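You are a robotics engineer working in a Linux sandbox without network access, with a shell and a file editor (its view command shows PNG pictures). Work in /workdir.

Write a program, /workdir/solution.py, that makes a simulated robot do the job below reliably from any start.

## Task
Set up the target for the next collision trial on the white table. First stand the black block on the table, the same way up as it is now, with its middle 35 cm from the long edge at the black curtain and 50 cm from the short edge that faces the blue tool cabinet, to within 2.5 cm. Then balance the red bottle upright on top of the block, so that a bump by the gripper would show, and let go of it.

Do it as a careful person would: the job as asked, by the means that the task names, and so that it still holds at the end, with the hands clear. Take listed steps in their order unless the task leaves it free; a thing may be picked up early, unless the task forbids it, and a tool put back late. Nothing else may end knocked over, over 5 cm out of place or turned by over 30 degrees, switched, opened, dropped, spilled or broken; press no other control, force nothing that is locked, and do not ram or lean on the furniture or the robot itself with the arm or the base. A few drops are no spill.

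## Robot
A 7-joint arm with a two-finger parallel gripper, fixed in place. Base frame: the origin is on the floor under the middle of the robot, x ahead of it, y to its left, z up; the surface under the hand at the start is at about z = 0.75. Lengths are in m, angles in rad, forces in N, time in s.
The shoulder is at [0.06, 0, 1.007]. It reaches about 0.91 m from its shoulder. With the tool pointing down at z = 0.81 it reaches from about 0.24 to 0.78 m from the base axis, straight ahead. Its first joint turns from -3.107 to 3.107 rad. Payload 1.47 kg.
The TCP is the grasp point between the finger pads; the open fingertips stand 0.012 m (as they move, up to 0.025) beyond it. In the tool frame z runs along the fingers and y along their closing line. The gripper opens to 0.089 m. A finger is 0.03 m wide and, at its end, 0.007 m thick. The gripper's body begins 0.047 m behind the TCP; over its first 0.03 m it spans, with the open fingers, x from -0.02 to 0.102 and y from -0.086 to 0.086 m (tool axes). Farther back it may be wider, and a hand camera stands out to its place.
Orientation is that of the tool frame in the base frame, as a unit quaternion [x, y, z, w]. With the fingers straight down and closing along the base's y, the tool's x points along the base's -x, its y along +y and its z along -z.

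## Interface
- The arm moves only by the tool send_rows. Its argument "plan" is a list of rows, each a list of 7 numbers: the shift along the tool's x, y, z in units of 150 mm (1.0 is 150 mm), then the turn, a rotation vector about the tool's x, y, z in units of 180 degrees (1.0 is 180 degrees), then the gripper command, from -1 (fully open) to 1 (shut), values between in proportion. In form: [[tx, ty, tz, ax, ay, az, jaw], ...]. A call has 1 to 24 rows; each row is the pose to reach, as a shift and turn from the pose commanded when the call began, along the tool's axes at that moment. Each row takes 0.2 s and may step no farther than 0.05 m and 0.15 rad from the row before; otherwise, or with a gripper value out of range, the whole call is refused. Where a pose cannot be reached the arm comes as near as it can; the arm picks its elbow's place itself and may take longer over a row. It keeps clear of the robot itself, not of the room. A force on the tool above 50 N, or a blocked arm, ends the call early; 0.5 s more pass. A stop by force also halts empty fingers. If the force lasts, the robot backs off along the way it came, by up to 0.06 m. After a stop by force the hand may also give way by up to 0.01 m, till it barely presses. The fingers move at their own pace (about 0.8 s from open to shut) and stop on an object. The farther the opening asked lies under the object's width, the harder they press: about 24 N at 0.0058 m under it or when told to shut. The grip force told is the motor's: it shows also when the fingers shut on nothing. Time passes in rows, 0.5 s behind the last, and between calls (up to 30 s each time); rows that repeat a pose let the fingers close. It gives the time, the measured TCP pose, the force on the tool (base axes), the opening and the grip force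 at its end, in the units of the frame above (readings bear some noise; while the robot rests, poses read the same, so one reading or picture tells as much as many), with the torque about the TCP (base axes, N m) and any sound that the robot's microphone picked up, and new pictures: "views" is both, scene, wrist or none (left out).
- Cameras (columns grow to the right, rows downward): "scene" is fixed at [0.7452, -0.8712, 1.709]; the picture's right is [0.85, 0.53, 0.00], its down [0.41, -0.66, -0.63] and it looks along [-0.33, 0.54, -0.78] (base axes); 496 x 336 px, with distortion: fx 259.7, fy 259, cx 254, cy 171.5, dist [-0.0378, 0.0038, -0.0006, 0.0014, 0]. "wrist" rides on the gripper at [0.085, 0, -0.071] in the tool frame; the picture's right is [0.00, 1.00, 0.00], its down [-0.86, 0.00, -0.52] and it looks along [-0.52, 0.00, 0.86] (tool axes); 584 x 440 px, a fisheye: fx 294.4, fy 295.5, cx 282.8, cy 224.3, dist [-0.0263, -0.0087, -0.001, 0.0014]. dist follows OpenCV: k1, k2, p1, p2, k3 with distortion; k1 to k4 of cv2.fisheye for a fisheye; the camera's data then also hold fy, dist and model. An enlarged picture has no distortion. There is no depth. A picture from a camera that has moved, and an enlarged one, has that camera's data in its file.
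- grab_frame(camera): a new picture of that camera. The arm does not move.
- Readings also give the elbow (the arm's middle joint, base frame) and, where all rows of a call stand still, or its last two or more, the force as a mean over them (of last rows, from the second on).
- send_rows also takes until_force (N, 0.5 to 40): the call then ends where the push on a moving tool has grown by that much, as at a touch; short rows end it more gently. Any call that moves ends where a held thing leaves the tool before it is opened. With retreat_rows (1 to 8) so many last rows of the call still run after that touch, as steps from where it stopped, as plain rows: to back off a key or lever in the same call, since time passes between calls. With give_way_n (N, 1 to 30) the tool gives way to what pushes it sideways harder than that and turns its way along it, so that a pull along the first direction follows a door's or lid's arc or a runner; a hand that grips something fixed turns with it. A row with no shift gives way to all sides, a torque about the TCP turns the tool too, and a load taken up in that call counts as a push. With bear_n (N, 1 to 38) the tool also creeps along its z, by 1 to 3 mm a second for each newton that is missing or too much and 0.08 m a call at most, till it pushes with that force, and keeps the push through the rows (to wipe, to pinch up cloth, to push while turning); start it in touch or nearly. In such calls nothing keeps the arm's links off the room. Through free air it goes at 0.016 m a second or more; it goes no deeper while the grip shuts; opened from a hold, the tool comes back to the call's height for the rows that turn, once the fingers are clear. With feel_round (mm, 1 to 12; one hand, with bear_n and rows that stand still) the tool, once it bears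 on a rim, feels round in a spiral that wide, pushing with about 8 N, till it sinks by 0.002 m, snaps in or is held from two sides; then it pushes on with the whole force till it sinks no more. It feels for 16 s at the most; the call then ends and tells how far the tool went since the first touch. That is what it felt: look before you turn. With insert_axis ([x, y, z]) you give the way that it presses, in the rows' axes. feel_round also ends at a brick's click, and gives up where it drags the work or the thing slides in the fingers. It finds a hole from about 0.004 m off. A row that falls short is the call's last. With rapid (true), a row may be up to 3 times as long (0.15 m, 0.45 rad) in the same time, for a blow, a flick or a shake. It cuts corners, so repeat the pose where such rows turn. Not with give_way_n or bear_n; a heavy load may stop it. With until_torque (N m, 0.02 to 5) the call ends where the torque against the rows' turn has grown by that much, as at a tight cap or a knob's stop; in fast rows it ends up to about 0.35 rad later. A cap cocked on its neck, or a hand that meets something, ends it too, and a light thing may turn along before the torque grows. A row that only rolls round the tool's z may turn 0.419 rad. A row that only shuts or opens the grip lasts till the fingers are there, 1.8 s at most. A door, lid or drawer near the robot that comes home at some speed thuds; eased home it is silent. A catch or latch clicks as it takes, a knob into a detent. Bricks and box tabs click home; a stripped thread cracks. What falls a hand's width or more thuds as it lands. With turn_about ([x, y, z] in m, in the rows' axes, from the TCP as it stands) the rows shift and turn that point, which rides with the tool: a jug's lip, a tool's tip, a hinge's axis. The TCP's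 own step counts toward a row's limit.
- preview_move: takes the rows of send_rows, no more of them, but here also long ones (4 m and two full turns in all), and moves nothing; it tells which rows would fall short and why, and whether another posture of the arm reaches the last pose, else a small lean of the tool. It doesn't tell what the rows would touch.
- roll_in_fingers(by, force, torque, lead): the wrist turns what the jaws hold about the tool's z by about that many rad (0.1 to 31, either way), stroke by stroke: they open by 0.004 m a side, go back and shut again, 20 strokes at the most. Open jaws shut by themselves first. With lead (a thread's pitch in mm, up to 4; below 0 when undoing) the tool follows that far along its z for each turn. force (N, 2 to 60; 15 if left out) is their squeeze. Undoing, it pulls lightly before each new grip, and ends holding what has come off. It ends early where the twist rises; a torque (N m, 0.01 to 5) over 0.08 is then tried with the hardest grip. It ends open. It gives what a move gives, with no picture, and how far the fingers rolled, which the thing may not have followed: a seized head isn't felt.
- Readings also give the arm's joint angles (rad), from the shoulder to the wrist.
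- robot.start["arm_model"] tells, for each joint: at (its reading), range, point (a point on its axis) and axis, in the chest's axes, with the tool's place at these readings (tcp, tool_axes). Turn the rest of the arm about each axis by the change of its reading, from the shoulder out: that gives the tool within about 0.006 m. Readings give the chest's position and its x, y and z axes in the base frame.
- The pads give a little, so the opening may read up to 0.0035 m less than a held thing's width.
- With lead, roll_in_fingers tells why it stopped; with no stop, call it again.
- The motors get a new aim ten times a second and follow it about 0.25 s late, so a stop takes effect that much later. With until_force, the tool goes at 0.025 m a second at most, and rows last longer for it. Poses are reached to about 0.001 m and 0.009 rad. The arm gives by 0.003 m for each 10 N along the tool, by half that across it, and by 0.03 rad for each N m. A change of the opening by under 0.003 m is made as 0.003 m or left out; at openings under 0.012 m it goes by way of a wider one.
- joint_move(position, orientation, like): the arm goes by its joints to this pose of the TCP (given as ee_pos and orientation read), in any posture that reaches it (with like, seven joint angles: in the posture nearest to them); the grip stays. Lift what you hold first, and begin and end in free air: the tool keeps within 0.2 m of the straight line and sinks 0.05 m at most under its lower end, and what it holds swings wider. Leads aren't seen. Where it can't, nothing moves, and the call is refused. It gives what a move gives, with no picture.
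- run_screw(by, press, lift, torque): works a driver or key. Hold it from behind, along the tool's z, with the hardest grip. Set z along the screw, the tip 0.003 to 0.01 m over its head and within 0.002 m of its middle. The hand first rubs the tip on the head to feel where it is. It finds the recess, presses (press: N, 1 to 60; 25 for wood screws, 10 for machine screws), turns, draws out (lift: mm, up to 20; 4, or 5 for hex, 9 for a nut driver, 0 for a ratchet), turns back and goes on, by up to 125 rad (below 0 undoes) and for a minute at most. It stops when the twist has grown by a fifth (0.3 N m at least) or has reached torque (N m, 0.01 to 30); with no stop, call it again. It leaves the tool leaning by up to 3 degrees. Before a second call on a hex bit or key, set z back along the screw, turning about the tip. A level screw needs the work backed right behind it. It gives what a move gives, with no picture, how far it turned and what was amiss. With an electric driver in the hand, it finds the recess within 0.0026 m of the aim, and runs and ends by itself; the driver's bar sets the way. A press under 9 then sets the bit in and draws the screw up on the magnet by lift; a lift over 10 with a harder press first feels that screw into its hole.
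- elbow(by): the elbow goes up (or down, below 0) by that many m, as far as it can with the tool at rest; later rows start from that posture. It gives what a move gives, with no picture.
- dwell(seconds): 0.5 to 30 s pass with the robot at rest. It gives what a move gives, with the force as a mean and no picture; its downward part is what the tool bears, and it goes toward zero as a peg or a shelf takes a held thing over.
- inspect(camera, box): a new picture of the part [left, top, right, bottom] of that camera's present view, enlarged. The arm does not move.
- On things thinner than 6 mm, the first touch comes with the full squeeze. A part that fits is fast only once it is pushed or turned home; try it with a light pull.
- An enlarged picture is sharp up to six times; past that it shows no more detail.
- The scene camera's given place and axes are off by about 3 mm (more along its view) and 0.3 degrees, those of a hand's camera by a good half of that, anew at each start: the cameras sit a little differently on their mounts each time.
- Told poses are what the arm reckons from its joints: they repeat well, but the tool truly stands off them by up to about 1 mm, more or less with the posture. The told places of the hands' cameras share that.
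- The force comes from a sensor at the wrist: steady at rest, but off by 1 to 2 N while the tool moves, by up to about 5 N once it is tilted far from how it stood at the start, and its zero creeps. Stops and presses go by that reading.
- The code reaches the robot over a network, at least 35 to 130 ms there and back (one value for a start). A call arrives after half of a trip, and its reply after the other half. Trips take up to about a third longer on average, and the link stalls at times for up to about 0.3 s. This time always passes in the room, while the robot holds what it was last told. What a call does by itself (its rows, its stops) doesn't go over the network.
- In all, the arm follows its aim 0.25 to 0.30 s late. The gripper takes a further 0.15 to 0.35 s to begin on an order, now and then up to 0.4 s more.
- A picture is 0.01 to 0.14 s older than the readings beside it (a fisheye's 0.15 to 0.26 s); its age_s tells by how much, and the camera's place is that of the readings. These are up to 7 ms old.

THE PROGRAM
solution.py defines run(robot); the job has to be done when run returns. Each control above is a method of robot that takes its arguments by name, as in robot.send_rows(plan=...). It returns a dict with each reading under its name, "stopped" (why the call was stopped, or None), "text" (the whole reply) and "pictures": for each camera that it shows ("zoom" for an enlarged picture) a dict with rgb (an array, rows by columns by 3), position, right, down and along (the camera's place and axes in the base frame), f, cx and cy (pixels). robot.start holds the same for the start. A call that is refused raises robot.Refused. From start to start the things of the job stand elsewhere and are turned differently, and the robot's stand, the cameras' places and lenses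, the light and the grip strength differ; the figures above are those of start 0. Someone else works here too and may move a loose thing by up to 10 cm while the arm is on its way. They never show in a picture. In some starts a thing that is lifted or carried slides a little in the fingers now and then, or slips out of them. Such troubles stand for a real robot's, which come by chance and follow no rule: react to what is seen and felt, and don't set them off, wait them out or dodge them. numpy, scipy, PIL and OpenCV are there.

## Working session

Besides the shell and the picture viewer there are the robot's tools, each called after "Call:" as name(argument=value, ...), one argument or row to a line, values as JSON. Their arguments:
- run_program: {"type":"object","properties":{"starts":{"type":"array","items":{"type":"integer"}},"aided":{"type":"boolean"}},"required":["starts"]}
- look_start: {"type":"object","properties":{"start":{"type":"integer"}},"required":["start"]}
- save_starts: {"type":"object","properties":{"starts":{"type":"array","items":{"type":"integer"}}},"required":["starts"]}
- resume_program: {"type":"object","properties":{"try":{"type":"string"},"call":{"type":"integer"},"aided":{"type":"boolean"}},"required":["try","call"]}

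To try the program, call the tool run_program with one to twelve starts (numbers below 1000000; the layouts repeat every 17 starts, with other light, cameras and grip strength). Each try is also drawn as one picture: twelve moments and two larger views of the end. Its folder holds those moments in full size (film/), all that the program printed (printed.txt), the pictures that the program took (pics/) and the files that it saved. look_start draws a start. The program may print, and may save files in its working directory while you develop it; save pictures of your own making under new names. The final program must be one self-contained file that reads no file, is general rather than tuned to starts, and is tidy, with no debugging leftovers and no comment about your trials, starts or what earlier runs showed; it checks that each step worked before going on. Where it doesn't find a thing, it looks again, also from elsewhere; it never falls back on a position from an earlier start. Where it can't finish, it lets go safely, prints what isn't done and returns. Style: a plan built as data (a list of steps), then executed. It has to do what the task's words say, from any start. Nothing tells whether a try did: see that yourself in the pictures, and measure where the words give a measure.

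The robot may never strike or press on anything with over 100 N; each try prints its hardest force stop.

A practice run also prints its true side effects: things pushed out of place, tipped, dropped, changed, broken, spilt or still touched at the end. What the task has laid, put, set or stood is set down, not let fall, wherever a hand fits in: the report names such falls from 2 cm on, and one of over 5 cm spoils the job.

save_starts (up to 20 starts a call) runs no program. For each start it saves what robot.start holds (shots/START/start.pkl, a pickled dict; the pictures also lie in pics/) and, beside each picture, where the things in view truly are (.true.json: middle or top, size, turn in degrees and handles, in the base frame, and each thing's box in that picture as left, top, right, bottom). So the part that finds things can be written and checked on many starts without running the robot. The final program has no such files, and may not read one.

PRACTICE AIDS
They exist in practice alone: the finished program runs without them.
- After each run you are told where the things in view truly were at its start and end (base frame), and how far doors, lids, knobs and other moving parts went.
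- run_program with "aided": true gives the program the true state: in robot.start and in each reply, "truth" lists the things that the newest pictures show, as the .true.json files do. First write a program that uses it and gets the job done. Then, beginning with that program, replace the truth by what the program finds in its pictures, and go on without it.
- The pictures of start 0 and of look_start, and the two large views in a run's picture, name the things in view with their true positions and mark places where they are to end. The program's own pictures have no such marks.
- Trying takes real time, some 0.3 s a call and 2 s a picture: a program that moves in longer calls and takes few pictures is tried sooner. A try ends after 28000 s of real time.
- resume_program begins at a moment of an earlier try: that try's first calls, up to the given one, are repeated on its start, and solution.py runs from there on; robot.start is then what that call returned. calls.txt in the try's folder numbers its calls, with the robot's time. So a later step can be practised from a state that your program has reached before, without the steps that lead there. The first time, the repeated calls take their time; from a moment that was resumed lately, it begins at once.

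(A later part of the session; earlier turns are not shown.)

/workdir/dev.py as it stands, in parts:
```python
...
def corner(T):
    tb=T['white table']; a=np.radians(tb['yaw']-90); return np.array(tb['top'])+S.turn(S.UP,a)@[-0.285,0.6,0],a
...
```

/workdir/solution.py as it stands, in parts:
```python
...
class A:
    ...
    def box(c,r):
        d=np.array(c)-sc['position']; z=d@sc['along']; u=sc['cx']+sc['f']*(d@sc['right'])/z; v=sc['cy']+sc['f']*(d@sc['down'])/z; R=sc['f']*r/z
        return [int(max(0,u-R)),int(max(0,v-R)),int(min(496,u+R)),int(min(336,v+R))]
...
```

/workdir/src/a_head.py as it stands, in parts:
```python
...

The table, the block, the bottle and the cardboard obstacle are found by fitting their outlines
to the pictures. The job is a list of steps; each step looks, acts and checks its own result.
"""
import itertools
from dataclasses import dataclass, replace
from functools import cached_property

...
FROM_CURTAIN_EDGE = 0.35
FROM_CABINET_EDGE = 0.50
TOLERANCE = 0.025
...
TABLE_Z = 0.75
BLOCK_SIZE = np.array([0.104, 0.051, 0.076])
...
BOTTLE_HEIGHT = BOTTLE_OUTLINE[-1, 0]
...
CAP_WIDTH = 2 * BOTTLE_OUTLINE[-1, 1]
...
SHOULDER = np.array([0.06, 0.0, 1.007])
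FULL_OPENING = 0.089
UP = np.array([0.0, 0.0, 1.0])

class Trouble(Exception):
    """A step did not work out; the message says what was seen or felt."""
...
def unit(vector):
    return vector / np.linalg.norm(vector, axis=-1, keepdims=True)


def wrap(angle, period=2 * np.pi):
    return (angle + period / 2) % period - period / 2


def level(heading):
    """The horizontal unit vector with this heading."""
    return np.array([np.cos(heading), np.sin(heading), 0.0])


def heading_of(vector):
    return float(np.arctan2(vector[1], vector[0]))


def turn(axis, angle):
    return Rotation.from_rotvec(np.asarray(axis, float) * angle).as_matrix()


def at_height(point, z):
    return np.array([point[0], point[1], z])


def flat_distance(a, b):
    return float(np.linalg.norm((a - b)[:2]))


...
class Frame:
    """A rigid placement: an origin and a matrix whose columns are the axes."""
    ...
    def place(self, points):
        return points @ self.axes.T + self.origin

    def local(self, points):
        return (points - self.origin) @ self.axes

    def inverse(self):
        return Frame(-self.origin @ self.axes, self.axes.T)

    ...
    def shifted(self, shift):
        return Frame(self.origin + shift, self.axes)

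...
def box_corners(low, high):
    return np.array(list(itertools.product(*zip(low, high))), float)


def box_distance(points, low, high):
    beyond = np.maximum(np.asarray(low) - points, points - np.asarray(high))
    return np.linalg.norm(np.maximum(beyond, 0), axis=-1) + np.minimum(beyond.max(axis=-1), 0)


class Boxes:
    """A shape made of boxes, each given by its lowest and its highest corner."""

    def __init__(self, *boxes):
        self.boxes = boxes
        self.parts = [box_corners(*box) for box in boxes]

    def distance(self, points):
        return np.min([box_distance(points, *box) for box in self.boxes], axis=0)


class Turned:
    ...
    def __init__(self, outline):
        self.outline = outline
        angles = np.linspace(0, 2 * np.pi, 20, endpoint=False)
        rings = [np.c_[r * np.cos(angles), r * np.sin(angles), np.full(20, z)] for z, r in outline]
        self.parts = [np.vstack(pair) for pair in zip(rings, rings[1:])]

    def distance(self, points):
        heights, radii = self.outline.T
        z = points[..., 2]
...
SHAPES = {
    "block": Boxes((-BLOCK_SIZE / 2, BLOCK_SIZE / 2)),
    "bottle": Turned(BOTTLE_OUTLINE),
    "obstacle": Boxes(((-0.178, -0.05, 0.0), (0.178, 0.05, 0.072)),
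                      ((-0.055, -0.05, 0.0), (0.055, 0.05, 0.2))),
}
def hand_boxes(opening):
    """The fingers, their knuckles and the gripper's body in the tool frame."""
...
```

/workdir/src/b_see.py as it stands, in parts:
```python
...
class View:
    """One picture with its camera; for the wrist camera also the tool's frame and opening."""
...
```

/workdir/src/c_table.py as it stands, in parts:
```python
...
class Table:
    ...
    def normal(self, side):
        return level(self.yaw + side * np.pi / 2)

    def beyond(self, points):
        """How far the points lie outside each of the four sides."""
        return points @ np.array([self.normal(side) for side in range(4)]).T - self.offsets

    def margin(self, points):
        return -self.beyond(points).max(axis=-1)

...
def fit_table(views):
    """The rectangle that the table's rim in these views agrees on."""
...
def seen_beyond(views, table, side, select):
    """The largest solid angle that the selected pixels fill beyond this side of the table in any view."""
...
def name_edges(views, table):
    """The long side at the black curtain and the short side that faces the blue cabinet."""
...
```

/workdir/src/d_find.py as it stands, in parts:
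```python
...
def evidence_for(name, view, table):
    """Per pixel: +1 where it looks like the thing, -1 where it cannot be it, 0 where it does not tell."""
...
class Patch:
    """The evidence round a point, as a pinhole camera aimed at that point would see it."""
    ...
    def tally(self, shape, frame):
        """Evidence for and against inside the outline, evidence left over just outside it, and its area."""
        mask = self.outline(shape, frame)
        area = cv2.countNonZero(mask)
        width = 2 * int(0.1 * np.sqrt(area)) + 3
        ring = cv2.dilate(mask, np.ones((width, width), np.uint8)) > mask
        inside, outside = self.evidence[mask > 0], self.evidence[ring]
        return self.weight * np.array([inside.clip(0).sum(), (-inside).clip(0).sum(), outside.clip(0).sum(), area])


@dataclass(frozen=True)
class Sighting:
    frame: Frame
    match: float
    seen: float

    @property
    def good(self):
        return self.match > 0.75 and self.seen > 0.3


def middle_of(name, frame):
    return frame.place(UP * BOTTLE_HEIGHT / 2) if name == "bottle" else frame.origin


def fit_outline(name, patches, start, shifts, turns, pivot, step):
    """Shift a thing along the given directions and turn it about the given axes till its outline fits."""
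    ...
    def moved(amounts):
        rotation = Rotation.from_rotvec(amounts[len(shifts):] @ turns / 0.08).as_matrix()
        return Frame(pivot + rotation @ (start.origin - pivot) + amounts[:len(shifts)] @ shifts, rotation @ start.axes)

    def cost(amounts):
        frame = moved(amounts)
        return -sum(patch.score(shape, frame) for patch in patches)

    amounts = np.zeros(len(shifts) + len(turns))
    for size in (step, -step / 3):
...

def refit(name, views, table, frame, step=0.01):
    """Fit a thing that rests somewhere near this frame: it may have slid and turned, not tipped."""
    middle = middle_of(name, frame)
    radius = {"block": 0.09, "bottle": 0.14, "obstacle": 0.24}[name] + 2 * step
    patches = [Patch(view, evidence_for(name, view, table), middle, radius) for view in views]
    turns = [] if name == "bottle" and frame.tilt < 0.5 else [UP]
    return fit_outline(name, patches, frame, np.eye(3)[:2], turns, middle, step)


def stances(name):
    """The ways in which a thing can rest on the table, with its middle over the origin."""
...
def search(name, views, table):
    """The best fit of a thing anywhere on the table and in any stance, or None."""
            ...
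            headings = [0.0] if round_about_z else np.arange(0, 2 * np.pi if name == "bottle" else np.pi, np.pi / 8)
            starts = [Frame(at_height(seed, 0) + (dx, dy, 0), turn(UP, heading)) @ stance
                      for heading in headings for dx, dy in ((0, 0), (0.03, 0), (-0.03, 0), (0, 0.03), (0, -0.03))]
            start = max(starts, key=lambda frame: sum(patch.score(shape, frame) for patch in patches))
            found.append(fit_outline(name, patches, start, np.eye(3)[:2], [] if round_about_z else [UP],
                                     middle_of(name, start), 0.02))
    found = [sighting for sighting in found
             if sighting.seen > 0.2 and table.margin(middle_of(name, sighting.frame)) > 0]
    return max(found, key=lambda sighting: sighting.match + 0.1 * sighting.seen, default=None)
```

```bash
cd /workdir && python3 - <<'E'
s=open('src/a_head.py').read()
s=s.replace('''    """A shape made of boxes, each given by its lowest and its highest corner."""

    def __init__(self, *boxes):
        self.boxes = boxes
        self.parts = [box_corners(*box) for box in boxes]
''','''    """A shape made of boxes, each given by its lowest and its highest corner."""

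    def __init__(self, *boxes, chamfer=0.0):
        self.boxes = boxes
        insets = chamfer * (1 - np.eye(3)) + chamfer / 5
        self.parts = [np.vstack([box_corners(low + inset, high - inset) for inset in insets]) for low, high in boxes]
        self.skin = np.vstack([box_skin(*box) for box in boxes])
''')
s=s.replace('''def box_distance(''','''def box_skin(low, high, spacing=0.02):
    """Points spread over the faces of a box."""
    ticks = [np.linspace(a, b, 1 + int(np.ceil((b - a) / spacing))) for a, b in zip(low, high)]
    points = np.array(list(itertools.product(*ticks)))
    return points[(np.isclose(points, low) | np.isclose(points, high)).any(axis=1)]


def box_distance(''')
s=s.replace('''        self.parts = [np.vstack(pair) for pair in zip(rings, rings[1:])]
''','''        self.parts = [np.vstack(pair) for pair in zip(rings, rings[1:])]
        self.skin = np.vstack([(lower + upper)[::2] / 2 for lower, upper in zip(rings, rings[1:])]
                              + [ring[::2] for ring in rings])
''')
s=s.replace('Boxes((-BLOCK_SIZE / 2, BLOCK_SIZE / 2))','Boxes((-BLOCK_SIZE / 2, BLOCK_SIZE / 2), chamfer=0.003)')
s=s.replace('from functools import cached_property','from functools import cached_property, lru_cache').replace('from dataclasses import dataclass, replace','from dataclasses import dataclass')
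open('src/a_head.py','w').write(s)

s=open('src/d_find.py').read()
s=s.replace('''        """Evidence for and against inside the outline, evidence left over just outside it, and its area."""''','''        """Evidence for and against inside the outline and left over just outside it, as shares of its area."""''')
s=s.replace('''        return self.weight * np.array([inside.clip(0).sum(), (-inside).clip(0).sum(), outside.clip(0).sum(), area])
''','''        return np.array([inside.clip(0).sum(), (-inside).clip(0).sum(), outside.clip(0).sum()]) / max(area, 1)
''')
s=s.replace('''class Sighting:
    frame: Frame
    match: float
    seen: float

    @property
    def good(self):
        return self.match > 0.75 and self.seen > 0.3
''','''class Sighting:
    """A fitted frame, how well its outline agrees with the pictures, and how much of it they show."""
    frame: Frame
    match: float
    seen: float

    @property
    def merit(self):
        return self.match + 0.1 * self.seen - 0.03 * (self.frame.tilt > 0.5)


def judge(name, patches, frame):
    tallies = np.array([patch.tally(SHAPES[name], frame) for patch in patches])
    return Sighting(frame, float(tallies[:, 0].sum() / (tallies.sum() + 1e-9)), float(tallies[:, 0].max()))
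''')
s=s.replace('''    frame = moved(amounts)
    hits, misses, left_over, area = sum(patch.tally(shape, frame) for patch in patches)
    return Sighting(frame, float(hits / (hits + misses + left_over + 1e-9)), float(hits / (area + 1e-9)))
''','''    return judge(name, patches, moved(amounts))
''')
s=s.replace('''def refit(name, views, table, frame, step=0.01):
    """Fit a thing that rests somewhere near this frame: it may have slid and turned, not tipped."""
    middle = middle_of(name, frame)
    radius = {"block": 0.09, "bottle": 0.14, "obstacle": 0.24}[name] + 2 * step
    patches = [Patch(view, evidence_for(name, view, table), middle, radius) for view in views]
    turns = [] if name == "bottle" and frame.tilt < 0.5 else [UP]
    return fit_outline(name, patches, frame, np.eye(3)[:2], turns, middle, step)
''','''def patches_round(name, views, table, frame):
    radius = {"block": 0.11, "bottle": 0.16, "obstacle": 0.26}[name]
    return [Patch(view, evidence_for(name, view, table), middle_of(name, frame), radius) for view in views]


def refit(name, views, table, frame):
    """Fit a thing that rests near this frame: it may have slid and turned, but not tipped."""
    turns = [] if name == "bottle" and frame.tilt < 0.5 else [UP]
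    return fit_outline(name, patches_round(name, views, table, frame), frame,
                       np.eye(3)[:2], turns, middle_of(name, frame), 0.01)


def refit_held(name, view, table, frame):
    """Fit a thing between the fingers: it may have slid along the pads and swung about their closing line."""
    return fit_outline(name, patches_round(name, [view], table, frame), frame,
                       view.tool.axes.T, [view.tool.axes[:, 1]], view.tool.origin, 0.005)
''')
s=s.replace("key=lambda sighting: sighting.match + 0.1 * sighting.seen, default=None)","key=lambda sighting: sighting.merit, default=None)")
open('src/d_find.py','w').write(s)
E
cat > src/e_plan.py <<'E'

# ---------------------------------------------------------------------------- reach and clearance

DOWN = np.diag([1.0, -1.0, -1.0])


def azimuth(point):
    return heading_of(point - SHOULDER)


def tool_frame(position, heading, roll=0.0, pitch=0.0):
    """Fingers down, the camera on the heading's side; a positive pitch swings the fingertips that way."""
    lean = Rotation.from_rotvec([roll, -pitch, 0.0]).as_matrix()
    return Frame(np.asarray(position, float), turn(UP, heading) @ lean @ DOWN)


def pose_numbers(tool):
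    """Position, heading, roll and pitch; the heading is wound so that the last joint stays in its range."""
    upright = tool.axes @ DOWN
    _, _, z, w = Rotation.from_matrix(upright).as_quat()
    heading = 2 * np.arctan2(z, w)
    lean = Rotation.from_matrix(turn(UP, -heading) @ upright).as_rotvec()
    outward = azimuth(tool.origin)
    return np.array([*tool.origin, outward + wrap(heading - outward), lean[0], -lean[1]])


def between(first, last, shares):
    a, b = pose_numbers(first), pose_numbers(last)
    return [tool_frame(numbers[:3], *numbers[3:]) for numbers in (a + share * (b - a) for share in shares)]


def span(first, last):
    """The distance and the angle from one tool pose to another."""
    change = pose_numbers(last) - pose_numbers(first)
    return np.linalg.norm(change[:3]), abs(change[3]) + np.linalg.norm(change[4:])


def backed_off(tool, distance):
    return tool.shifted(-distance * tool.axes[:, 2])


def wrist_of(tool):
    """The wrist's centre: behind the tool and a little to the shoulder's side of its axis."""
    axis = tool.axes[:, 2]
    behind = tool.origin - WRIST_BEHIND * axis
    inward = SHOULDER - behind
    return behind + WRIST_ASIDE * unit(inward - (inward @ axis) * axis + 1e-9)


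def strain(tool):
    """Zero for an easy pose, growing toward the arm's limits, infinite past them."""
    stretch = np.linalg.norm(wrist_of(tool) - SHOULDER)
    twist = abs(pose_numbers(tool)[3] - azimuth(tool.origin))
    if not 0.24 < stretch < MAX_STRETCH or twist > 2.5 or flat_distance(tool.origin, SHOULDER) < 0.2:
        return np.inf
    return 10 * max(0.0, stretch - MAX_STRETCH + 0.03) + 0.3 * max(0.0, twist - 1.3)


def within_reach(tool):
    """This pose, drawn toward the robot as far as it takes to reach it with ease."""
    while np.linalg.norm(wrist_of(tool) - SHOULDER) > MAX_STRETCH - 0.02:
        tool = tool.shifted(0.01 * unit(SHOULDER - wrist_of(tool) - UP * max(0.0, 1.5 - tool.origin[2]) * 0))
    return tool


@lru_cache(maxsize=None)
def hand_skin(opening):
    """Points on the hand, its camera and the wrist, in the tool frame."""
    behind = [((0.0, -0.03, -0.15), (0.105, 0.03, -0.05)), ((-0.04, -0.055, -0.15), (0.04, 0.055, -0.077)),
              ((-0.05, -0.05, -0.29), (0.05, 0.05, -0.15))]
    return np.vstack([box_skin(*box) for box in hand_boxes(opening)] + [box_skin(*box, 0.04) for box in behind])


def clearance(tool, opening, things, load=None):
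    """The gap between the resting things and the hand, the forearm and the load (points in the tool frame)."""
    skin = hand_skin(round(opening, 3))
    points = tool.place(skin if load is None else np.vstack([skin, load]))
    wrist = wrist_of(tool)
    forearm = wrist + np.linspace(0, 0.7, 5)[:, None] * ((wrist + SHOULDER) / 2 + 0.07 * UP - wrist)
    gaps = [0.2]
    for name, frame in things.items():
        gaps.append(SHAPES[name].distance(frame.local(points)).min())
        gaps.append(SHAPES[name].distance(frame.local(forearm)).min() - 0.065)
    return min(gaps)


def above_table(tool, opening):
    return tool.place(hand_skin(round(opening, 3)))[:, 2].min() - TABLE_Z


def crowding(gap, wanted=0.04):
    """A cost that grows as a gap shrinks below the wanted one."""
    return max(0.0, 1 - gap / wanted) ** 2


def sampled(poses, spacing=0.025):
    """Poses at short intervals along a chain of straight moves, after its first pose."""
    result = []
    for first, last in zip(poses, poses[1:]):
        distance, angle = span(first, last)
        count = int(np.ceil(max(distance / spacing, angle / 0.2, 1)))
        result += between(first, last, np.arange(1, count + 1) / count)
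    return result


def cheapest(options, extra_cost):
    """Of (cost, option) pairs, the option with the least total; the extra cost is reckoned only where needed."""
    best, best_cost = None, np.inf
    for cost, option in sorted(options, key=lambda entry: entry[0]):
        if cost >= best_cost:
            break
        cost += extra_cost(option)
        if cost < best_cost:
            best, best_cost = option, cost
    return best


def plan_carry(start, goal, opening, load, things, table):
    """Waypoints that take a load round the other things, over the table's inner part, or else over them."""
    least_gap = min(0.015, clearance(start, opening, things, load) - 0.004,
                    clearance(goal, opening, things, load) - 0.004)

    def trouble_on(route):
        cost = 0.0
        for tool in sampled([start] + route):
            gap = clearance(tool, opening, things, load)
            if gap < least_gap or np.isinf(strain(tool)):
                return np.inf
            cost += 0.15 * crowding(gap, 0.06) + 0.05 * crowding(table.margin(tool.origin), 0.2)
        return cost

    routes = [(0.0, [goal])]
    height = max(start.origin[2], goal.origin[2])
    middle = (start.origin + goal.origin) / 2
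    direct = flat_distance(start.origin, goal.origin)
    for dx, dy in itertools.product(np.arange(-0.36, 0.37, 0.06), repeat=2):
        via = at_height(middle + (dx, dy, 0), height)
        first, second = flat_distance(start.origin, via), flat_distance(via, goal.origin)
        if table.margin(via) > 0.05 and first + second < direct + 0.4:
            for penalty, share in ((0.01, first / (first + second + 1e-9)), (0.05, 0.0), (0.08, 1.0)):
                if share not in (0.0, 1.0) or span(start, goal)[1] > 0.2:
                    axes = between(start, goal, [share])[0].axes
                    routes.append((first + second - direct + penalty, [Frame(via, axes), goal]))
    for rise in (0.08, 0.21):
        routes.append((1.0 + 5 * rise, [start.shifted(rise * UP), goal.shifted(rise * UP), goal]))
    return cheapest(routes, trouble_on)

E
python3 - <<'E'
s=open('/workdir/src/e_plan.py').read()
s=s.replace('''    while np.linalg.norm(wrist_of(tool) - SHOULDER) > MAX_STRETCH - 0.02:
        tool = tool.shifted(0.01 * unit(SHOULDER - wrist_of(tool) - UP * max(0.0, 1.5 - tool.origin[2]) * 0))
    return tool
''','''    for _ in range(40):
        if np.linalg.norm(wrist_of(tool) - SHOULDER) < MAX_STRETCH - 0.01:
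            break
        tool = tool.shifted(-0.01 * level(azimuth(tool.origin)))
    return tool
''')
open('/workdir/src/e_plan.py','w').write(s)
s=open('/workdir/src/a_head.py').read()
s=s.replace('''FULL_OPENING = 0.089
''','''WRIST_BEHIND, WRIST_ASIDE = 0.247, 0.076
MAX_STRETCH = 0.64
FULL_OPENING = 0.089
TRAVEL_Z = 1.15
CARRY_CLEARANCE = 0.035
''')
open('/workdir/src/a_head.py','w').write(s)
E
cat > src/f_arm.py <<'E'

# ---------------------------------------------------------------------------- the arm

class Arm:
    """The robot's controls in terms of tool frames."""

    def __init__(self, robot):
        self.robot = robot
        self.state = robot.start
        self.jaw = -1.0

    @property
    def tool(self):
        return Frame(np.array(self.state["ee_pos"], float), Rotation.from_quat(self.state["orientation"]).as_matrix())

    @property
    def opening(self):
        return float(self.state["width"])

    def is_at(self, pose):
        distance, angle = span(self.tool, pose)
        return distance < 0.012 and angle < 0.08

    def _send(self, poses, **options):
        here = self.tool.inverse()
        rows = []
        for pose in poses:
            step = here @ pose
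            rows.append([*(step.origin / 0.15).tolist(),
                         *(Rotation.from_matrix(step.axes).as_rotvec() / np.pi).tolist(), self.jaw])
        self.state = self.robot.send_rows(plan=rows, **options)
        return not self.state["stopped"] and self.is_at(poses[-1])

    def move(self, *waypoints, speed=0.2):
        """Go through the waypoints on straight lines, easing in and out of each."""
        poses = []
        for first, last in zip((self.tool,) + waypoints, waypoints):
            distance, angle = span(first, last)
            rows = max(distance / (0.2 * speed), angle / min(0.12, 0.7 * speed))
            count = int(np.ceil(rows)) + (2 if rows > 1 else 1)
            steps = np.minimum(1.0, 0.35 * np.minimum(np.arange(1, count + 1), np.arange(count, 0, -1)))
            steps += max(0.0, rows - steps.sum()) / (1 - steps).sum() * (1 - steps)
            poses += between(first, last, np.cumsum(steps) / steps.sum())
        poses.append(poses[-1])
        calls = int(np.ceil(len(poses) / 24))
        for indices in np.array_split(np.arange(len(poses)), calls):
            if not self._send([poses[index] for index in indices]):
                raise Trouble(f"the move ended early ({self.state['stopped'] or 'the pose was not reached'})")

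    def feel_toward(self, pose, force, step=0.005):
        """Creep toward a pose; tell whether a touch ended the move."""
        count = int(np.clip(np.ceil(span(self.tool, pose)[0] / step), 1, 24))
        self._send(between(self.tool, pose, np.arange(1, count + 1) / count), until_force=force)
        return bool(self.state["stopped"])

    def swing_to(self, pose):
        """Go through free air, ending with the elbow up and the last joint mid-range."""
        outward = azimuth(wrist_of(pose))
        like = [outward, 0.1, 0.0, 1.5, 0.0, 1.4, outward - float(pose_numbers(pose)[3])]
        try:
            self.state = self.robot.joint_move(position=pose.origin.tolist(), like=like,
                                               orientation=Rotation.from_matrix(pose.axes).as_quat().tolist())
        except self.robot.Refused:
            pass
        self.move(pose)

    def open_to(self, opening):
        self.jaw = float(np.clip(1 - 2 * opening / FULL_OPENING, -1, 1))
        self.state = self.robot.send_rows(plan=[[0, 0, 0, 0, 0, 0, self.jaw]])

    def wait(self, seconds):
        self.state = self.robot.dwell(seconds=seconds)

    def wrist_view(self):
        return View(self.robot.grab_frame(camera="wrist")["pictures"]["wrist"], self.tool, self.opening)

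    def scene_view(self):
        return View(self.robot.grab_frame(camera="scene")["pictures"]["scene"])

E
cat > src/g_job.py <<'E'

# ---------------------------------------------------------------------------- grasps

@dataclass(frozen=True)
class Grasp:
    """The tool's pose on a thing, the thing's width there and the opening to come in with."""
    tool: Frame
    width: float
    opening: float


def block_grasps(block):
    """Grasps from above across the standing block's narrow side, with their costs."""
    top = block.origin[2] + BLOCK_SIZE[2] / 2
    for flip, pitch, roll, along, depth, play in itertools.product(
            (0, np.pi), (0, 0.25, -0.25, 0.45, -0.45, 0.6, -0.6, 0.75, -0.75), (0, 0.12, -0.12, 0.24, -0.24),
            (0, 0.015, -0.015), (0.024, 0.016, 0.009), (0.03, 0.018)):
        heading = heading_of(block.axes[:, 0]) + flip
        tool = tool_frame(at_height(block.origin + along * level(heading), top - depth), heading, roll, pitch)
        cost = 0.6 * abs(pitch) + 3 * abs(roll) + 8 * abs(along) + 10 * (0.024 - depth) + 5 * (0.03 - play)
        yield cost, Grasp(tool, BLOCK_SIZE[1], BLOCK_SIZE[1] + play)


def cap_grasps(bottle, preferred):
    """Grasps from above on the standing bottle's cap, with their costs."""
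    cap = bottle.place(UP * (BOTTLE_HEIGHT - 0.014))
    for change, pitch in itertools.product(np.arange(-6, 6) * np.pi / 6, (0, 0.2, 0.4, 0.6, -0.3)):
        yield 0.1 * abs(change) + abs(pitch), Grasp(tool_frame(cap, preferred + change, 0, pitch), CAP_WIDTH, 0.075)


# ---------------------------------------------------------------------------- the job

class Job:
    """What is known of the table and the things on it, and the actions that the plan is made of."""

    def __init__(self, robot):
        self.arm = Arm(robot)
        self.table = None
        self.mark = None
        self.things = {}
        self.obstacle_views = []
        self.held = None
        self.grip = None
        self.held_width = None

    # Looking.

    def lookouts(self, table):
        """Poses from which the hand's camera sees the table's middle, its ends and the room beyond them."""
        inward = table.yaw + np.pi / 2 * (int(table.beyond(SHOULDER).argmax()) + 2)
        for swing, roll, reach in ((0.7, 0.45, 0.42), (0, 0, 0.42), (-0.7, -0.45, 0.42),
                                   (-0.7, 0, 0.52), (0, 0, 0.52), (0.7, 0, 0.52)):
            position = at_height(SHOULDER + reach * level(inward + swing), TRAVEL_Z + 0.02)
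            yield within_reach(tool_frame(position, inward, roll, 0.15 if reach < 0.5 else 0.5))

    def survey(self):
        """Measure the table's edges, work out the mark and find the things."""
        pictures = self.arm.robot.start["pictures"]
        views = [self.arm.scene_view(), self.arm.wrist_view()]
        problem = None
        for number, pose in enumerate(self.lookouts(fit_table(views)), 1):
            self.travel(pose)
            views.append(self.arm.wrist_view())
            if number < 3:
                continue
            try:
                self.measure_mark(views)
                break
            except Trouble as trouble:
                problem = trouble
        else:
            raise problem
        for name in SHAPES:
            sightings = [search(name, views[2:], self.table)] + [search(name, [view], self.table) for view in views]
            sightings = [sighting for sighting in sightings if convincing(name, sighting)]
            if sightings:
                self.things[name] = sightings[0].frame
        self.obstacle_views = views[2:5]
        for name in ("block", "bottle"):
            if name not in self.things:
                self.hunt(name)

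    def measure_mark(self, views):
        table = fit_table(views)
        curtain, cabinet = name_edges(views, table)
        if min(table.support[[curtain, cabinet]]) < 0.1:
            raise Trouble("too little is seen of the two edges to measure from")
        self.table = table
        self.mark = (table.normal(curtain) * (table.offsets[curtain] - FROM_CURTAIN_EDGE)
                     + table.normal(cabinet) * (table.offsets[cabinet] - FROM_CABINET_EDGE) + UP * TABLE_Z)

    def sight(self, name, view):
        """Find a resting thing in this view, first where it was and then anywhere; None if it is not seen."""
        near = refit(name, [view], self.table, self.things[name]) if name in self.things else None
        if convincing(name, near) and near.match > 0.93:
            return near
        sightings = [sighting for sighting in (near, search(name, [view], self.table)) if convincing(name, sighting)]
        return max(sightings, key=lambda sighting: sighting.merit, default=None)

    def look(self, target=None):
        """Take a picture from the hand and bring the things in it up to date; tell whether the target is in it."""
        view = self.arm.wrist_view()
        self.follow_obstacle(view)
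        found = False
        for name in ("block", "bottle"):
            if name == self.held:
                self.check_grip(view)
                continue
            sighting = self.sight(name, view)
            if sighting and (name == target or sighting.seen > 0.55 and sighting.match > 0.9
                             and (name not in self.things
                                  or flat_distance(sighting.frame.origin, self.things[name].origin) > 0.02)):
                self.things[name] = sighting.frame
                found |= name == target
        return found

    def follow_obstacle(self, view):
        """Sharpen the obstacle's place with this view, or find it anew if it is no longer there."""
        if "obstacle" in self.things:
            frame = self.things["obstacle"]
            there = judge("obstacle", patches_round("obstacle", [view], self.table, frame), frame)
            if there.match > 0.68 and there.seen > 0.3:
                self.obstacle_views = self.obstacle_views[-3:] + [view]
                self.things["obstacle"] = refit("obstacle", self.obstacle_views, self.table, frame).frame
                return
        elsewhere = search("obstacle", [view], self.table)
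        if convincing("obstacle", elsewhere) and elsewhere.seen > 0.55:
            self.things["obstacle"], self.obstacle_views = elsewhere.frame, [view]

    def hunt(self, name):
        """Look for a thing all over the table."""
        self.things.pop(name, None)
        self.rise()
        if self.look(name):
            return
        sighting = self.sight(name, self.arm.scene_view())
        if sighting:
            self.things[name] = sighting.frame
            return
        for pose in self.lookouts(self.table):
            self.travel(pose)
            if self.look(name):
                return
        raise Trouble(f"the {name} is not to be seen on the table")

    def check_grip(self, view=None):
        """Make sure that the load is still held and, given a picture, measure how it sits."""
        name = self.held
        if abs(self.arm.opening - self.held_width) > 0.008:
            raise Trouble(f"the {name} is no longer held: the fingers are {self.arm.opening * 1000:.0f} mm apart")
        if view is not None:
            sighting = refit_held(name, view, self.table, view.tool @ self.grip)
            if sighting.match < 0.8 or sighting.seen < 0.15:
                raise Trouble(f"the picture does not show the {name} as it should sit in the fingers")
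            self.grip = view.tool.inverse() @ sighting.frame

    # Moving.

    def others(self, name):
        return {other: frame for other, frame in self.things.items() if other != name}

    def rise(self):
        tool = self.arm.tool
        if tool.origin[2] < TRAVEL_Z - 0.02:
            clear = tool.shifted(UP * 0.05) if tool.axes[2, 2] < -0.98 else backed_off(tool, 0.05)
            self.arm.move(within_reach(clear), within_reach(Frame(at_height(clear.origin, TRAVEL_Z), tool.axes)))

    def travel(self, pose):
        """Take the empty hand to a pose: straight if that is short and clear, else over the top of everything."""
        distance, angle = span(self.arm.tool, pose)
        if distance < 0.15 and angle < 0.6 and all(clearance(tool, self.arm.opening, self.things) > 0.02
                                                   for tool in sampled([self.arm.tool, pose])):
            self.arm.move(pose)
            return
        self.rise()
        if pose.origin[2] >= TRAVEL_Z:
            self.arm.swing_to(pose)
        else:
            self.arm.swing_to(within_reach(Frame(at_height(pose.origin, TRAVEL_Z), pose.axes)))
            self.arm.move(pose)

    def choose_grasp(self, name):
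        thing, others = self.things[name], self.others(name)
        if thing.tilt > 0.5:
            raise Trouble(f"the {name} has fallen over")
        options = block_grasps(thing) if name == "block" else cap_grasps(thing, self.bottle_heading())

        def trouble_with(grasp):
            cost = strain(grasp.tool) + strain(grasp.tool.shifted(UP * CARRY_CLEARANCE))
            if np.isinf(cost) or clearance(grasp.tool, grasp.opening, {name: thing}) < 0.004:
                return np.inf
            gap = min(clearance(backed_off(grasp.tool, back), grasp.opening, others) for back in (0, 0.03, 0.08))
            return np.inf if gap < 0.002 else cost + 1.5 * crowding(gap, 0.025)

        grasp = cheapest(options, trouble_with)
        if grasp is None:
            raise Trouble(f"no grasp on the {name} is both in reach and clear of the other things")
        return grasp

    def bottle_heading(self):
        """The heading that makes the fingers close across the block's narrow side, with the camera outward."""
        block = self.things["block"]
        outward = azimuth(block.origin)
        return outward + wrap(heading_of(block.axes[:, 0]) - outward, np.pi)

    def pick(self, name):
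        """Come down on a thing, looking again at each stage, then grip and lift it."""
        if name not in self.things:
            self.hunt(name)
        for _ in range(5):
            expected = self.things[name]
            self.travel(within_reach(backed_off(self.choose_grasp(name).tool, 0.16 if name == "block" else 0.11)))
            if not self.look(name):
                self.hunt(name)
            elif self.still_at(name, expected, 0.025):
                break
        else:
            raise Trouble(f"the {name} was not found twice in the same place")

        grasp = self.choose_grasp(name)
        in_tool = grasp.tool.inverse() @ self.things[name]
        self.arm.open_to(grasp.opening)
        self.arm.move(within_reach(backed_off(grasp.tool, 0.07)))
        expected = self.things[name]
        if not self.look(name) or not self.still_at(name, expected, 0.012):
            raise Trouble(f"the {name} is not where it was a moment ago")
        expected = self.things[name]
        target = expected @ in_tool.inverse()
        self.arm.move(backed_off(target, 0.055))
        if self.arm.feel_toward(target, force=6) and not self.arm.is_at(target):
            raise Trouble(f"the hand met something on its way down to the {name}")
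        around = refit(name, [self.arm.wrist_view()], self.table, expected)
        if around.match < 0.75 or flat_distance(around.frame.origin, expected.origin) > 0.012:
            raise Trouble(f"the {name} is not between the fingers")

        self.arm.open_to(0.0)
        self.held, self.held_width = name, grasp.width
        self.grip = self.arm.tool.inverse() @ self.things.pop(name)
        self.check_grip()
        self.arm.move(self.arm.tool.shifted(UP * CARRY_CLEARANCE), speed=0.07)
        self.check_grip()

    def still_at(self, name, expected, slack):
        now = self.things[name]
        return flat_distance(now.origin, expected.origin) < slack and abs(now.tilt - expected.tilt) < 0.5

    @property
    def load(self):
        return self.grip.place(SHAPES[self.held].skin)

    def tool_for(self, base, heading):
        """The tool pose, at about this heading, that has the load upright with its underside's middle at base."""
        axis = self.arm.tool.axes @ self.grip.axes[:, 2]
        swing = np.cross(axis, UP)
        axes = turn(unit(swing + 1e-12), np.arctan2(np.linalg.norm(swing), axis[2])) @ self.arm.tool.axes
        axes = turn(UP, heading - pose_numbers(Frame(base, axes))[3]) @ axes
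        underside = self.grip.place(-UP * BLOCK_SIZE[2] / 2 if self.held == "block" else np.zeros(3))
        return Frame(base - axes @ underside, axes)

    def choose_heading(self, bases, preferred):
        """A heading with which the load can be held upright at each of these places."""
        def trouble_with(heading):
            tools = [self.tool_for(base, heading) for base in bases]
            gap = min(clearance(tool, min(FULL_OPENING, self.held_width + 0.03), self.others("block"), self.load)
                      for tool in tools)
            return np.inf if gap < 0.008 else sum(map(strain, tools)) + 2 * crowding(gap)

        heading = cheapest([(0.1 * abs(change), preferred + change) for change in np.arange(-12, 12) * np.pi / 12],
                           trouble_with)
        if heading is None:
            raise Trouble(f"there is no room or no reach to set the {self.held} down in its place")
        return heading

    def carry(self, goal):
        """Carry the load to a tool pose in short stretches, looking after each."""
        for _ in range(12):
            route = plan_carry(self.arm.tool, goal, self.held_width, self.load, self.things, self.table)
            if route is None:
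                raise Trouble(f"no clear way to carry the {self.held}")
            distance = span(self.arm.tool, route[0])[0]
            if distance > 0.3:
                route = between(self.arm.tool, route[0], [1 / np.ceil(distance / 0.3)]) + route
            self.arm.move(route[0], speed=0.12)
            self.look()
            if len(route) == 1:
                return
        raise Trouble(f"the way for the {self.held} did not come to an end")

    def set_down(self, base, heading):
        """Lower the load till it touches, let go gently and back away."""
        name = self.held
        self.arm.move(self.tool_for(base + UP * 0.008, heading), speed=0.05)
        self.check_grip()
        resting = self.tool_for(base, heading)
        for _ in range(3):
            touched = self.arm.feel_toward(resting.shifted(-UP * 0.012), force=3, step=0.002)
            self.check_grip()
            if not touched:
                self.arm.move(resting.shifted(UP * 0.02), speed=0.05)
                raise Trouble(f"nothing was felt under the {name}")
            if self.arm.tool.origin[2] < resting.origin[2] + 0.005:
                break
        if self.arm.tool.origin[2] > resting.origin[2] + 0.02:
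            raise Trouble(f"the {name} met something above its place")
        self.let_go()

    def let_go(self):
        """Loosen the fingers so that the load settles between them, then open and draw back."""
        name, frame = self.held, self.arm.tool @ self.grip
        self.held = None
        self.things[name] = Frame(frame.origin, turn(UP, heading_of(frame.axes[:, 0])))
        self.arm.open_to(self.held_width + 0.006)
        self.arm.wait(0.5)
        self.arm.open_to(self.held_width + 0.03)
        self.arm.move(within_reach(backed_off(self.arm.tool, 0.07)), speed=0.08)

    # The steps of the task.

    def place_block(self):
        heading = self.choose_heading([self.mark, self.mark + UP * CARRY_CLEARANCE], pose_numbers(self.arm.tool)[3])
        self.carry(self.tool_for(self.mark + UP * CARRY_CLEARANCE, heading))
        self.set_down(self.mark, heading)

    def block_error(self):
        return flat_distance(self.things["block"].origin, self.mark)

    def check_block(self):
        block = self.things["block"]
        self.travel(within_reach(tool_frame(block.origin + UP * 0.2, self.bottle_heading())))
        if not self.look("block"):
            raise Trouble("the block is not seen at its mark")
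        if self.things["block"].tilt > 0.5 or self.block_error() > TOLERANCE / 2:
            raise Trouble(f"the block is {self.block_error() * 1000:.0f} mm off its mark or not standing")

    def block_top(self):
        return self.things["block"].origin + UP * BLOCK_SIZE[2] / 2

    def bring_bottle(self):
        """Carry the bottle to the side of the block and make sure that the block is still on its mark."""
        top = self.block_top()
        heading = self.choose_heading([top, top + UP * 0.02], self.bottle_heading())
        here = self.arm.tool.origin
        spots = [at_height(top + 0.12 * level(heading + angle), TABLE_Z + CARRY_CLEARANCE)
                 for angle in (np.pi / 2, -np.pi / 2, 2.1, -2.1, 1.0, -1.0)]

        def trouble_with(spot):
            tool = self.tool_for(spot, heading)
            gap = clearance(tool, self.held_width, self.things, self.load)
            return np.inf if gap < 0.015 else strain(tool) + strain(tool.shifted(UP * 0.065)) + crowding(gap)

        spot = cheapest([(flat_distance(here, spot) + 0.1 * (n > 1), spot) for n, spot in enumerate(spots)], trouble_with)
        if spot is None:
            raise Trouble("there is no room beside the block")
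        self.carry(self.tool_for(spot, heading))
        if not self.look("block") or self.things["block"].tilt > 0.5 or self.block_error() > 0.7 * TOLERANCE:
            raise Trouble("the block is no longer seen on its mark", "pick up the block")

    def place_bottle(self):
        heading = pose_numbers(self.arm.tool)[3]
        over = self.tool_for(self.block_top() + UP * 0.018, heading)
        self.arm.move(Frame(at_height(self.arm.tool.origin, over.origin[2]), over.axes), over, speed=0.1)
        self.check_grip(self.arm.wrist_view())
        self.set_down(self.block_top(), heading)

    def check_target(self):
        """Take the hand well clear, wait, and look whether the bottle stands on the block."""
        self.arm.move(within_reach(self.arm.tool.shifted(UP * 0.05)), speed=0.1)
        self.arm.wait(1.5)
        view = self.arm.wrist_view()
        bottle = refit("bottle", [view], self.table, Frame(self.block_top(), np.eye(3)))
        if bottle.match < 0.9 or bottle.seen < 0.5 or flat_distance(bottle.frame.origin, self.block_top()) > 0.02:
            self.things.pop("bottle", None)
            raise Trouble("the bottle is not seen standing on the block")
        print(f"Done: the block stands {self.block_error() * 1000:.0f} mm from its mark, the bottle "
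              f"{flat_distance(bottle.frame.origin, self.block_top()) * 1000:.0f} mm from the block's middle.")

    def make_safe(self):
        """Empty the hand without dropping anything and draw it back."""
        self.arm.wait(1.0)
        if self.held and abs(self.arm.opening - self.held_width) < 0.008:
            below = at_height((self.arm.tool @ self.grip).origin, TABLE_Z)
            self.set_down(below, pose_numbers(self.arm.tool)[3])
        elif self.held:
            name, frame = self.held, self.arm.tool @ self.grip
            self.held = None
            self.things[name] = Frame(at_height(frame.origin, 0), turn(UP, heading_of(frame.axes[:, 0]))) @ stances(name)[0]
            self.arm.move(within_reach(backed_off(self.arm.tool, 0.08)), speed=0.1)
        else:
            self.arm.move(within_reach(backed_off(self.arm.tool, 0.06)), speed=0.1)
        self.arm.open_to(FULL_OPENING)


def convincing(name, sighting):
    return sighting is not None and sighting.seen > 0.3 and sighting.match > (0.75 if name == "obstacle" else 0.82)


# ---------------------------------------------------------------------------- the plan

@dataclass(frozen=True)
class Step:
    """A named action with its arguments, and the step to go back to if it fails."""
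    name: str
    action: object
    arguments: tuple = ()
    back_to: str = ""


PLAN = [
    Step("survey the table", Job.survey),
    Step("pick up the block", Job.pick, ("block",)),
    Step("stand the block on its mark", Job.place_block, back_to="pick up the block"),
    Step("check the block", Job.check_block, back_to="pick up the block"),
    Step("pick up the bottle", Job.pick, ("bottle",)),
    Step("bring the bottle to the block", Job.bring_bottle, back_to="pick up the bottle"),
    Step("balance the bottle on the block", Job.place_bottle, back_to="pick up the bottle"),
    Step("check the target", Job.check_target, back_to="check the block"),
]
MAX_FAILURES = 4


def run(robot):
    job = Job(robot)
    names = [step.name for step in PLAN]
    failures = dict.fromkeys(names, 0)
    index = 0
    while index < len(PLAN):
        step = PLAN[index]
        try:
            step.action(job, *step.arguments)
            index += 1
        except (Trouble, robot.Refused) as trouble:
            print(f"Could not {step.name}: {trouble.args[0]}.")
            failures[step.name] += 1
            job.make_safe()
            index = names.index(trouble.args[1] if len(trouble.args) > 1 else step.back_to or step.name)
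            if failures[step.name] >= MAX_FAILURES:
                print("Not done: " + "; ".join(names[index:]) + ".")
                return
E
cat > devtail.py <<'E'


# ---- development instrumentation (not part of the final program)
import pickle as _pk
_run = run
def run(robot):
    n=[0]; T={}
    def P(x): return np.round(np.asarray(x,float),3).tolist()
    def wrapcall(nm):
        f=getattr(robot,nm)
        def g(**k):
            o=f(**k); n[0]+=1
            for t in (o.get('truth') or []): T[t['name']]=t
            if 'ee_pos' in o:
                last[0]={a:b for a,b in o.items() if a not in('pictures','truth')}
                extra=[l for l in o['text'].split('\n') if not l.startswith(('time','ee_pos','orient','force','mean f','wrist_t','width','finger_f','joint','elbow','chest'))]
                log.write(f"  #{n[0]} t{o['time']} {nm} {len(k.get('plan',[]))} {o['ee_pos']} w{o['width']} F{o['force']} q{np.round(o['joint angles'],1).tolist()} el{o['elbow'][2]} {' '.join(extra)[:160]}\n")
            if o.get('pictures'):
                _pk.dump({'pictures':o['pictures'],'state':last[0],'all':dict(T)},open(f'p{n[0]:03d}.pkl','wb')); log.write(f"  #{n[0]} picture {list(o['pictures'])}\n")
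            log.flush(); return o
        return g
    class R:
        start=robot.start; Refused=robot.Refused
    last=[{a:b for a,b in robot.start.items() if a not in('pictures','truth')}]; log=open('log.txt','w'); r=R()
    for nm in 'send_rows grab_frame inspect joint_move dwell elbow preview_move'.split(): setattr(r,nm,wrapcall(nm))
    G=globals()
    def spy(nm):
        f=G[nm]
        def g(name,*a):
            s=f(name,*a)
            if name!='obstacle' or nm=='search':
                t=T.get({'block':'block','bottle':'drink bottle','obstacle':'cardboard obstacle'}[name])
                if s and (s.seen>0.12): log.write(f"      {nm} {name} {P(middle_of(name,s.frame))} h{np.degrees(heading_of(s.frame.axes[:,0])):.0f} tilt{np.degrees(s.frame.tilt):.1f} m{s.match:.2f} s{s.seen:.2f}"+(f" TRUE {t['centre']} tilt{t.get('tilt')}" if t else '')+"\n")
            return s
        G[nm]=g
    if not G.get('_spied'):
        for nm in ('refit','refit_held','search'): spy(nm)
    op=print
    def pr(*a): op(f"[{last[0].get('time')}]",*a); log.write('>> '+' '.join(map(str,a))+'\n')
    G['print']=pr
    mm=Job.measure_mark
    def m2(self,views):
        mm(self,views); log.write(f"MARK {P(self.mark)} sup {P(self.table.support)} blue {[round(seen_beyond(views,self.table,k,lambda v:v.blueness>0.22),3) for k in range(4)]}\n")
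    Job.measure_mark=m2
    if 'DEVHOOK' in G: return G['DEVHOOK'](r,log)
    _run(r)
E
cat > build.sh <<'E'
#!/bin/bash
cd /workdir; cat src/*.py > solution.py; for f in "$@"; do cat $f >> solution.py; done; python3 -m py_compile solution.py && wc -l solution.py
E
chmod +x build.sh; ./build.sh devtail.py
```

```text
1262 solution.py
```

Call:
run_program(
  starts=[5,8],
  aided=true,
)

```text
start 5: the program ran to its end; ended at 130 s after 97 calls; force stops 0; side effects: none; picture: runs/006_start5/film.png
truly, at the start (base frame, m): block middle [0.124, -0.359, 0.788], turned 47.0 degrees; white table top [0.307, -0.449, 0.75], turned 45.0 degrees; drink bottle middle [0.52, -0.05, 0.867], turned 148.0 degrees; cardboard obstacle middle [0.321, -0.218, 0.85], turned 46.0 degrees; cardboard flap middle [0.406, -0.13, 0.814], turned to -0.0 degrees (shut 0.0, open 150.0)
truly, at the end (base frame, m): block middle [0.428, -0.422, 0.788], turned 47.0 degrees; white table top [0.307, -0.449, 0.75], turned 45.0 degrees; drink bottle middle [0.429, -0.421, 0.943], turned 148.0 degrees; drink bottle cap middle [0.429, -0.421, 1.053], turned 148.0 degrees; cardboard obstacle middle [0.321, -0.218, 0.85], turned 46.0 degrees; cardboard flap middle [0.406, -0.13, 0.814], turned to -0.0 degrees (shut 0.0, open 150.0)
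truly, parts that move: cardboard flap turns from 0 (shut) to 150 (open) degrees: -0 at the start, -0 to -0 on the way, -0 at the end; depth camera turns from 5 (shut) to -20 (open) degrees: 5 at the start, 5 to 5 on the way, 5 at the end
[36.3] Could not survey the table: the block is not to be seen on the table.
[129.6] Done: the block stands 2 mm from its mark, the bottle 1 mm from the block's middle.

start 8: the program ran to its end; ended at 148 s after 130 calls; force stops 0; side effects: none; picture: runs/006_start8/film.png
truly, at the start (base frame, m): block middle [-0.018, -0.774, 0.788], turned 47.0 degrees; white table top [0.308, -0.449, 0.75], turned 45.0 degrees; drink bottle middle [0.504, -0.261, 0.867], turned 72.0 degrees; cardboard obstacle middle [0.199, -0.339, 0.85], turned 46.0 degrees
truly, at the end (base frame, m): block middle [-0.018, -0.774, 0.788], turned 47.0 degrees; white table top [0.308, -0.449, 0.75], turned 45.0 degrees; drink bottle middle [0.504, -0.261, 0.867], turned 72.0 degrees; drink bottle cap middle [0.504, -0.261, 0.978], turned 72.0 degrees
truly, parts that move: cardboard flap turns from 0 (shut) to 150 (open) degrees: -0 at the start, -0 to -0 on the way, -0 at the end
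[34.2] Could not survey the table: the block is not to be seen on the table.
[73.7] Could not survey the table: the block is not to be seen on the table.
[107.0] Could not survey the table: the block is not to be seen on the table.
[143.6] Could not survey the table: the block is not to be seen on the table.
[148.1] Not done: survey the table; pick up the block; stand the block on its mark; check the block; pick up the bottle; bring the bottle to the block; balance the bottle on the block; check the target.
```

```bash
cd /workdir; head -42 runs/006_start8/log.txt | cut -c1-210; grep MARK runs/006_start*/log.txt
```

```text
  #1 picture ['scene']
  #2 picture ['wrist']
  #3 t2.3 send_rows 7 [-0.0897, -0.4099, 1.1496] w0.0887 F[0.0, 0.1, 0.1] q[-1.9, -0.1, -0.0, 1.6, -0.0, 1.6, 1.2] el1.3038 
  #4 t5.1 joint_move 0 [0.4781, -0.0369, 1.17] w0.0887 F[0.2, -0.3, 0.5] q[-0.3, -0.5, 0.0, 2.1, 0.3, 1.2, 0.5] el1.292 
  #5 t6.3 send_rows 3 [0.4783, -0.0376, 1.17] w0.0887 F[0.2, -0.4, 0.6] q[-0.3, -0.5, 0.0, 2.1, 0.3, 1.2, 0.5] el1.292 
  #6 picture ['wrist']
  #7 t8.5 joint_move 0 [0.3567, -0.2974, 1.1702] w0.0887 F[0.0, -0.3, 0.2] q[-0.8, -0.3, -0.0, 1.8, -0.0, 1.5, 0.0] el1.3028 
  #8 t10.5 send_rows 3 [0.3545, -0.2992, 1.1701] w0.0887 F[-0.2, -0.2, -0.1] q[-0.8, -0.3, -0.0, 1.8, -0.0, 1.5, 0.0] el1.3028 
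  #9 picture ['wrist']
  #10 t12.0 joint_move 0 [0.0936, -0.4185, 1.17] w0.0887 F[-0.6, 0.2, -0.6] q[-1.3, -0.5, -0.0, 2.1, -0.3, 1.2, -0.5] el1.2919 
  #11 t13.2 send_rows 3 [0.094, -0.4185, 1.1701] w0.0887 F[-0.3, 0.1, -0.3] q[-1.3, -0.5, -0.0, 2.1, -0.3, 1.2, -0.5] el1.2919 
  #12 picture ['wrist']
MARK [0.432, -0.423, 0.75] sup [0.215, 0.44, 2.322, 0.457] blue [np.float64(0.001), np.float64(0.127), np.float64(0.0), np.float64(0.009)]
  #13 picture ['wrist']
  #14 picture ['scene']
  #15 t16.9 joint_move 0 [0.4787, -0.0353, 1.1699] w0.0887 F[0.4, -0.3, 0.5] q[-0.3, -0.5, 0.0, 2.1, 0.3, 1.2, 0.5] el1.2921 
  #16 t18.1 send_rows 3 [0.4786, -0.0358, 1.1698] w0.0887 F[0.3, -0.2, 0.5] q[-0.3, -0.5, 0.0, 2.1, 0.3, 1.2, 0.5] el1.2921 
  #17 picture ['wrist']
  #18 t19.6 joint_move 0 [0.3565, -0.2973, 1.1702] w0.0887 F[-0.4, -0.4, 0.0] q[-0.8, -0.3, -0.0, 1.8, -0.0, 1.5, 0.0] el1.303 
  #19 t20.9 send_rows 3 [0.358, -0.2961, 1.1701] w0.0887 F[-0.1, -0.2, -0.1] q[-0.8, -0.3, -0.0, 1.8, -0.0, 1.5, 0.0] el1.303 
  #20 picture ['wrist']
  #21 t22.6 joint_move 0 [0.0954, -0.4182, 1.1699] w0.0887 F[-0.5, -0.2, -0.6] q[-1.3, -0.5, 0.0, 2.1, -0.3, 1.2, -0.5] el1.292 
  #22 t23.8 send_rows 3 [0.0959, -0.4183, 1.1698] w0.0887 F[-0.5, -0.3, -0.8] q[-1.3, -0.5, 0.0, 2.1, -0.3, 1.2, -0.5] el1.292 
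  #23 picture ['wrist']
  #24 t26.2 send_rows 8 [0.1057, -0.5187, 1.1709] w0.0887 F[-0.3, -0.5, -0.2] q[-1.2, -0.1, -0.4, 1.7, 0.3, 1.2, -0.9] el1.3041 
  #25 picture ['wrist']
  #26 t29.1 joint_move 0 [0.4269, -0.3684, 1.1701] w0.0887 F[-0.2, -0.2, -0.2] q[-0.5, -0.2, -0.3, 1.9, -0.1, 1.0, 0.1] el1.3039 
  #27 t31.1 send_rows 3 [0.4284, -0.3676, 1.1701] w0.0887 F[-0.3, -0.3, -0.3] q[-0.5, -0.2, -0.3, 1.9, -0.1, 1.0, 0.1] el1.304 
  #28 picture ['wrist']
  #29 t33.0 joint_move 0 [0.5785, -0.0433, 1.1705] w0.0887 F[-0.5, -0.2, -0.4] q[-0.2, -0.1, 0.2, 1.7, -0.4, 1.2, 0.9] el1.3041 
  #30 t34.2 send_rows 3 [0.5781, -0.045, 1.1699] w0.0887 F[-0.2, -0.5, -0.3] q[-0.2, -0.1, 0.2, 1.7, -0.4, 1.2, 0.9] el1.3041 
  #31 picture ['wrist']
>> Could not survey the table: the block is not to be seen on the table.
  #32 t35.9 dwell 0 [0.5781, -0.045, 1.1699] w0.0887 F[-0.4, -0.5, -0.4] q[-0.2, -0.1, 0.2, 1.7, -0.4, 1.2, 0.9] el1.3041 
  #33 t37.9 send_rows 7 [0.5569, -0.0247, 1.2224] w0.0887 F[-0.2, -0.3, -0.3] q[-0.2, -0.1, 0.3, 1.6, -0.3, 1.4, 0.9] el1.304 
  #34 t38.7 send_rows 1 [0.557, -0.0249, 1.2222] w0.0887 F[-0.3, -0.3, -0.3] q[-0.2, -0.1, 0.3, 1.6, -0.3, 1.4, 0.9] el1.304 
  #35 picture ['scene']
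  #36 picture ['wrist']
  #37 t41.2 send_rows 8 [0.4791, -0.034, 1.1698] w0.0887 F[0.2, -0.1, 0.4] q[-0.2, -0.5, -0.1, 2.1, 0.3, 1.2, 0.5] el1.2919 
  #38 picture ['wrist']
  #39 t43.5 joint_move 0 [0.359, -0.2953, 1.17] w0.0887 F[-0.1, -0.1, -0.3] q[-0.8, -0.3, -0.0, 1.8, 0.0, 1.5, 0.0] el1.3029 
  #40 t45.5 send_rows 3 [0.357, -0.2963, 1.1699] w0.0887 F[0.1, -0.2, -0.2] q[-0.8, -0.3, -0.0, 1.8, -0.0, 1.5, 0.0] el1.303 
runs/006_start5/log.txt:MARK [0.429, -0.424, 0.75] sup [0.161, 0.435, 2.014, 0.193] blue [np.float64(0.003), np.float64(0.132), np.float64(0.0), np.float64(0.009)]
runs/006_start5/log.txt:MARK [0.43, -0.424, 0.75] sup [0.1, 0.714, 1.849, 0.197] blue [np.float64(0.0), np.float64(0.132), np.float64(0.0), np.float64(0.009)]
runs/006_start8/log.txt:MARK [0.432, -0.423, 0.75] sup [0.215, 0.44, 2.322, 0.457] blue [np.float64(0.001), np.float64(0.127), np.float64(0.0), np.float64(0.009)]
runs/006_start8/log.txt:MARK [0.433, -0.423, 0.75] sup [0.14, 0.824, 2.272, 0.184] blue [np.float64(0.001), np.float64(0.128), np.float64(0.0), np.float64(0.009)]
runs/006_start8/log.txt:MARK [0.434, -0.423, 0.75] sup [0.16, 0.812, 2.242, 0.185] blue [np.float64(0.001), np.float64(0.129), np.float64(0.0), np.float64(0.009)]
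runs/006_start8/log.txt:MARK [0.434, -0.423, 0.75] sup [0.127, 0.811, 2.239, 0.184] blue [np.float64(0.001), np.float64(0.128), np.float64(0.0), np.float64(0.009)]
```

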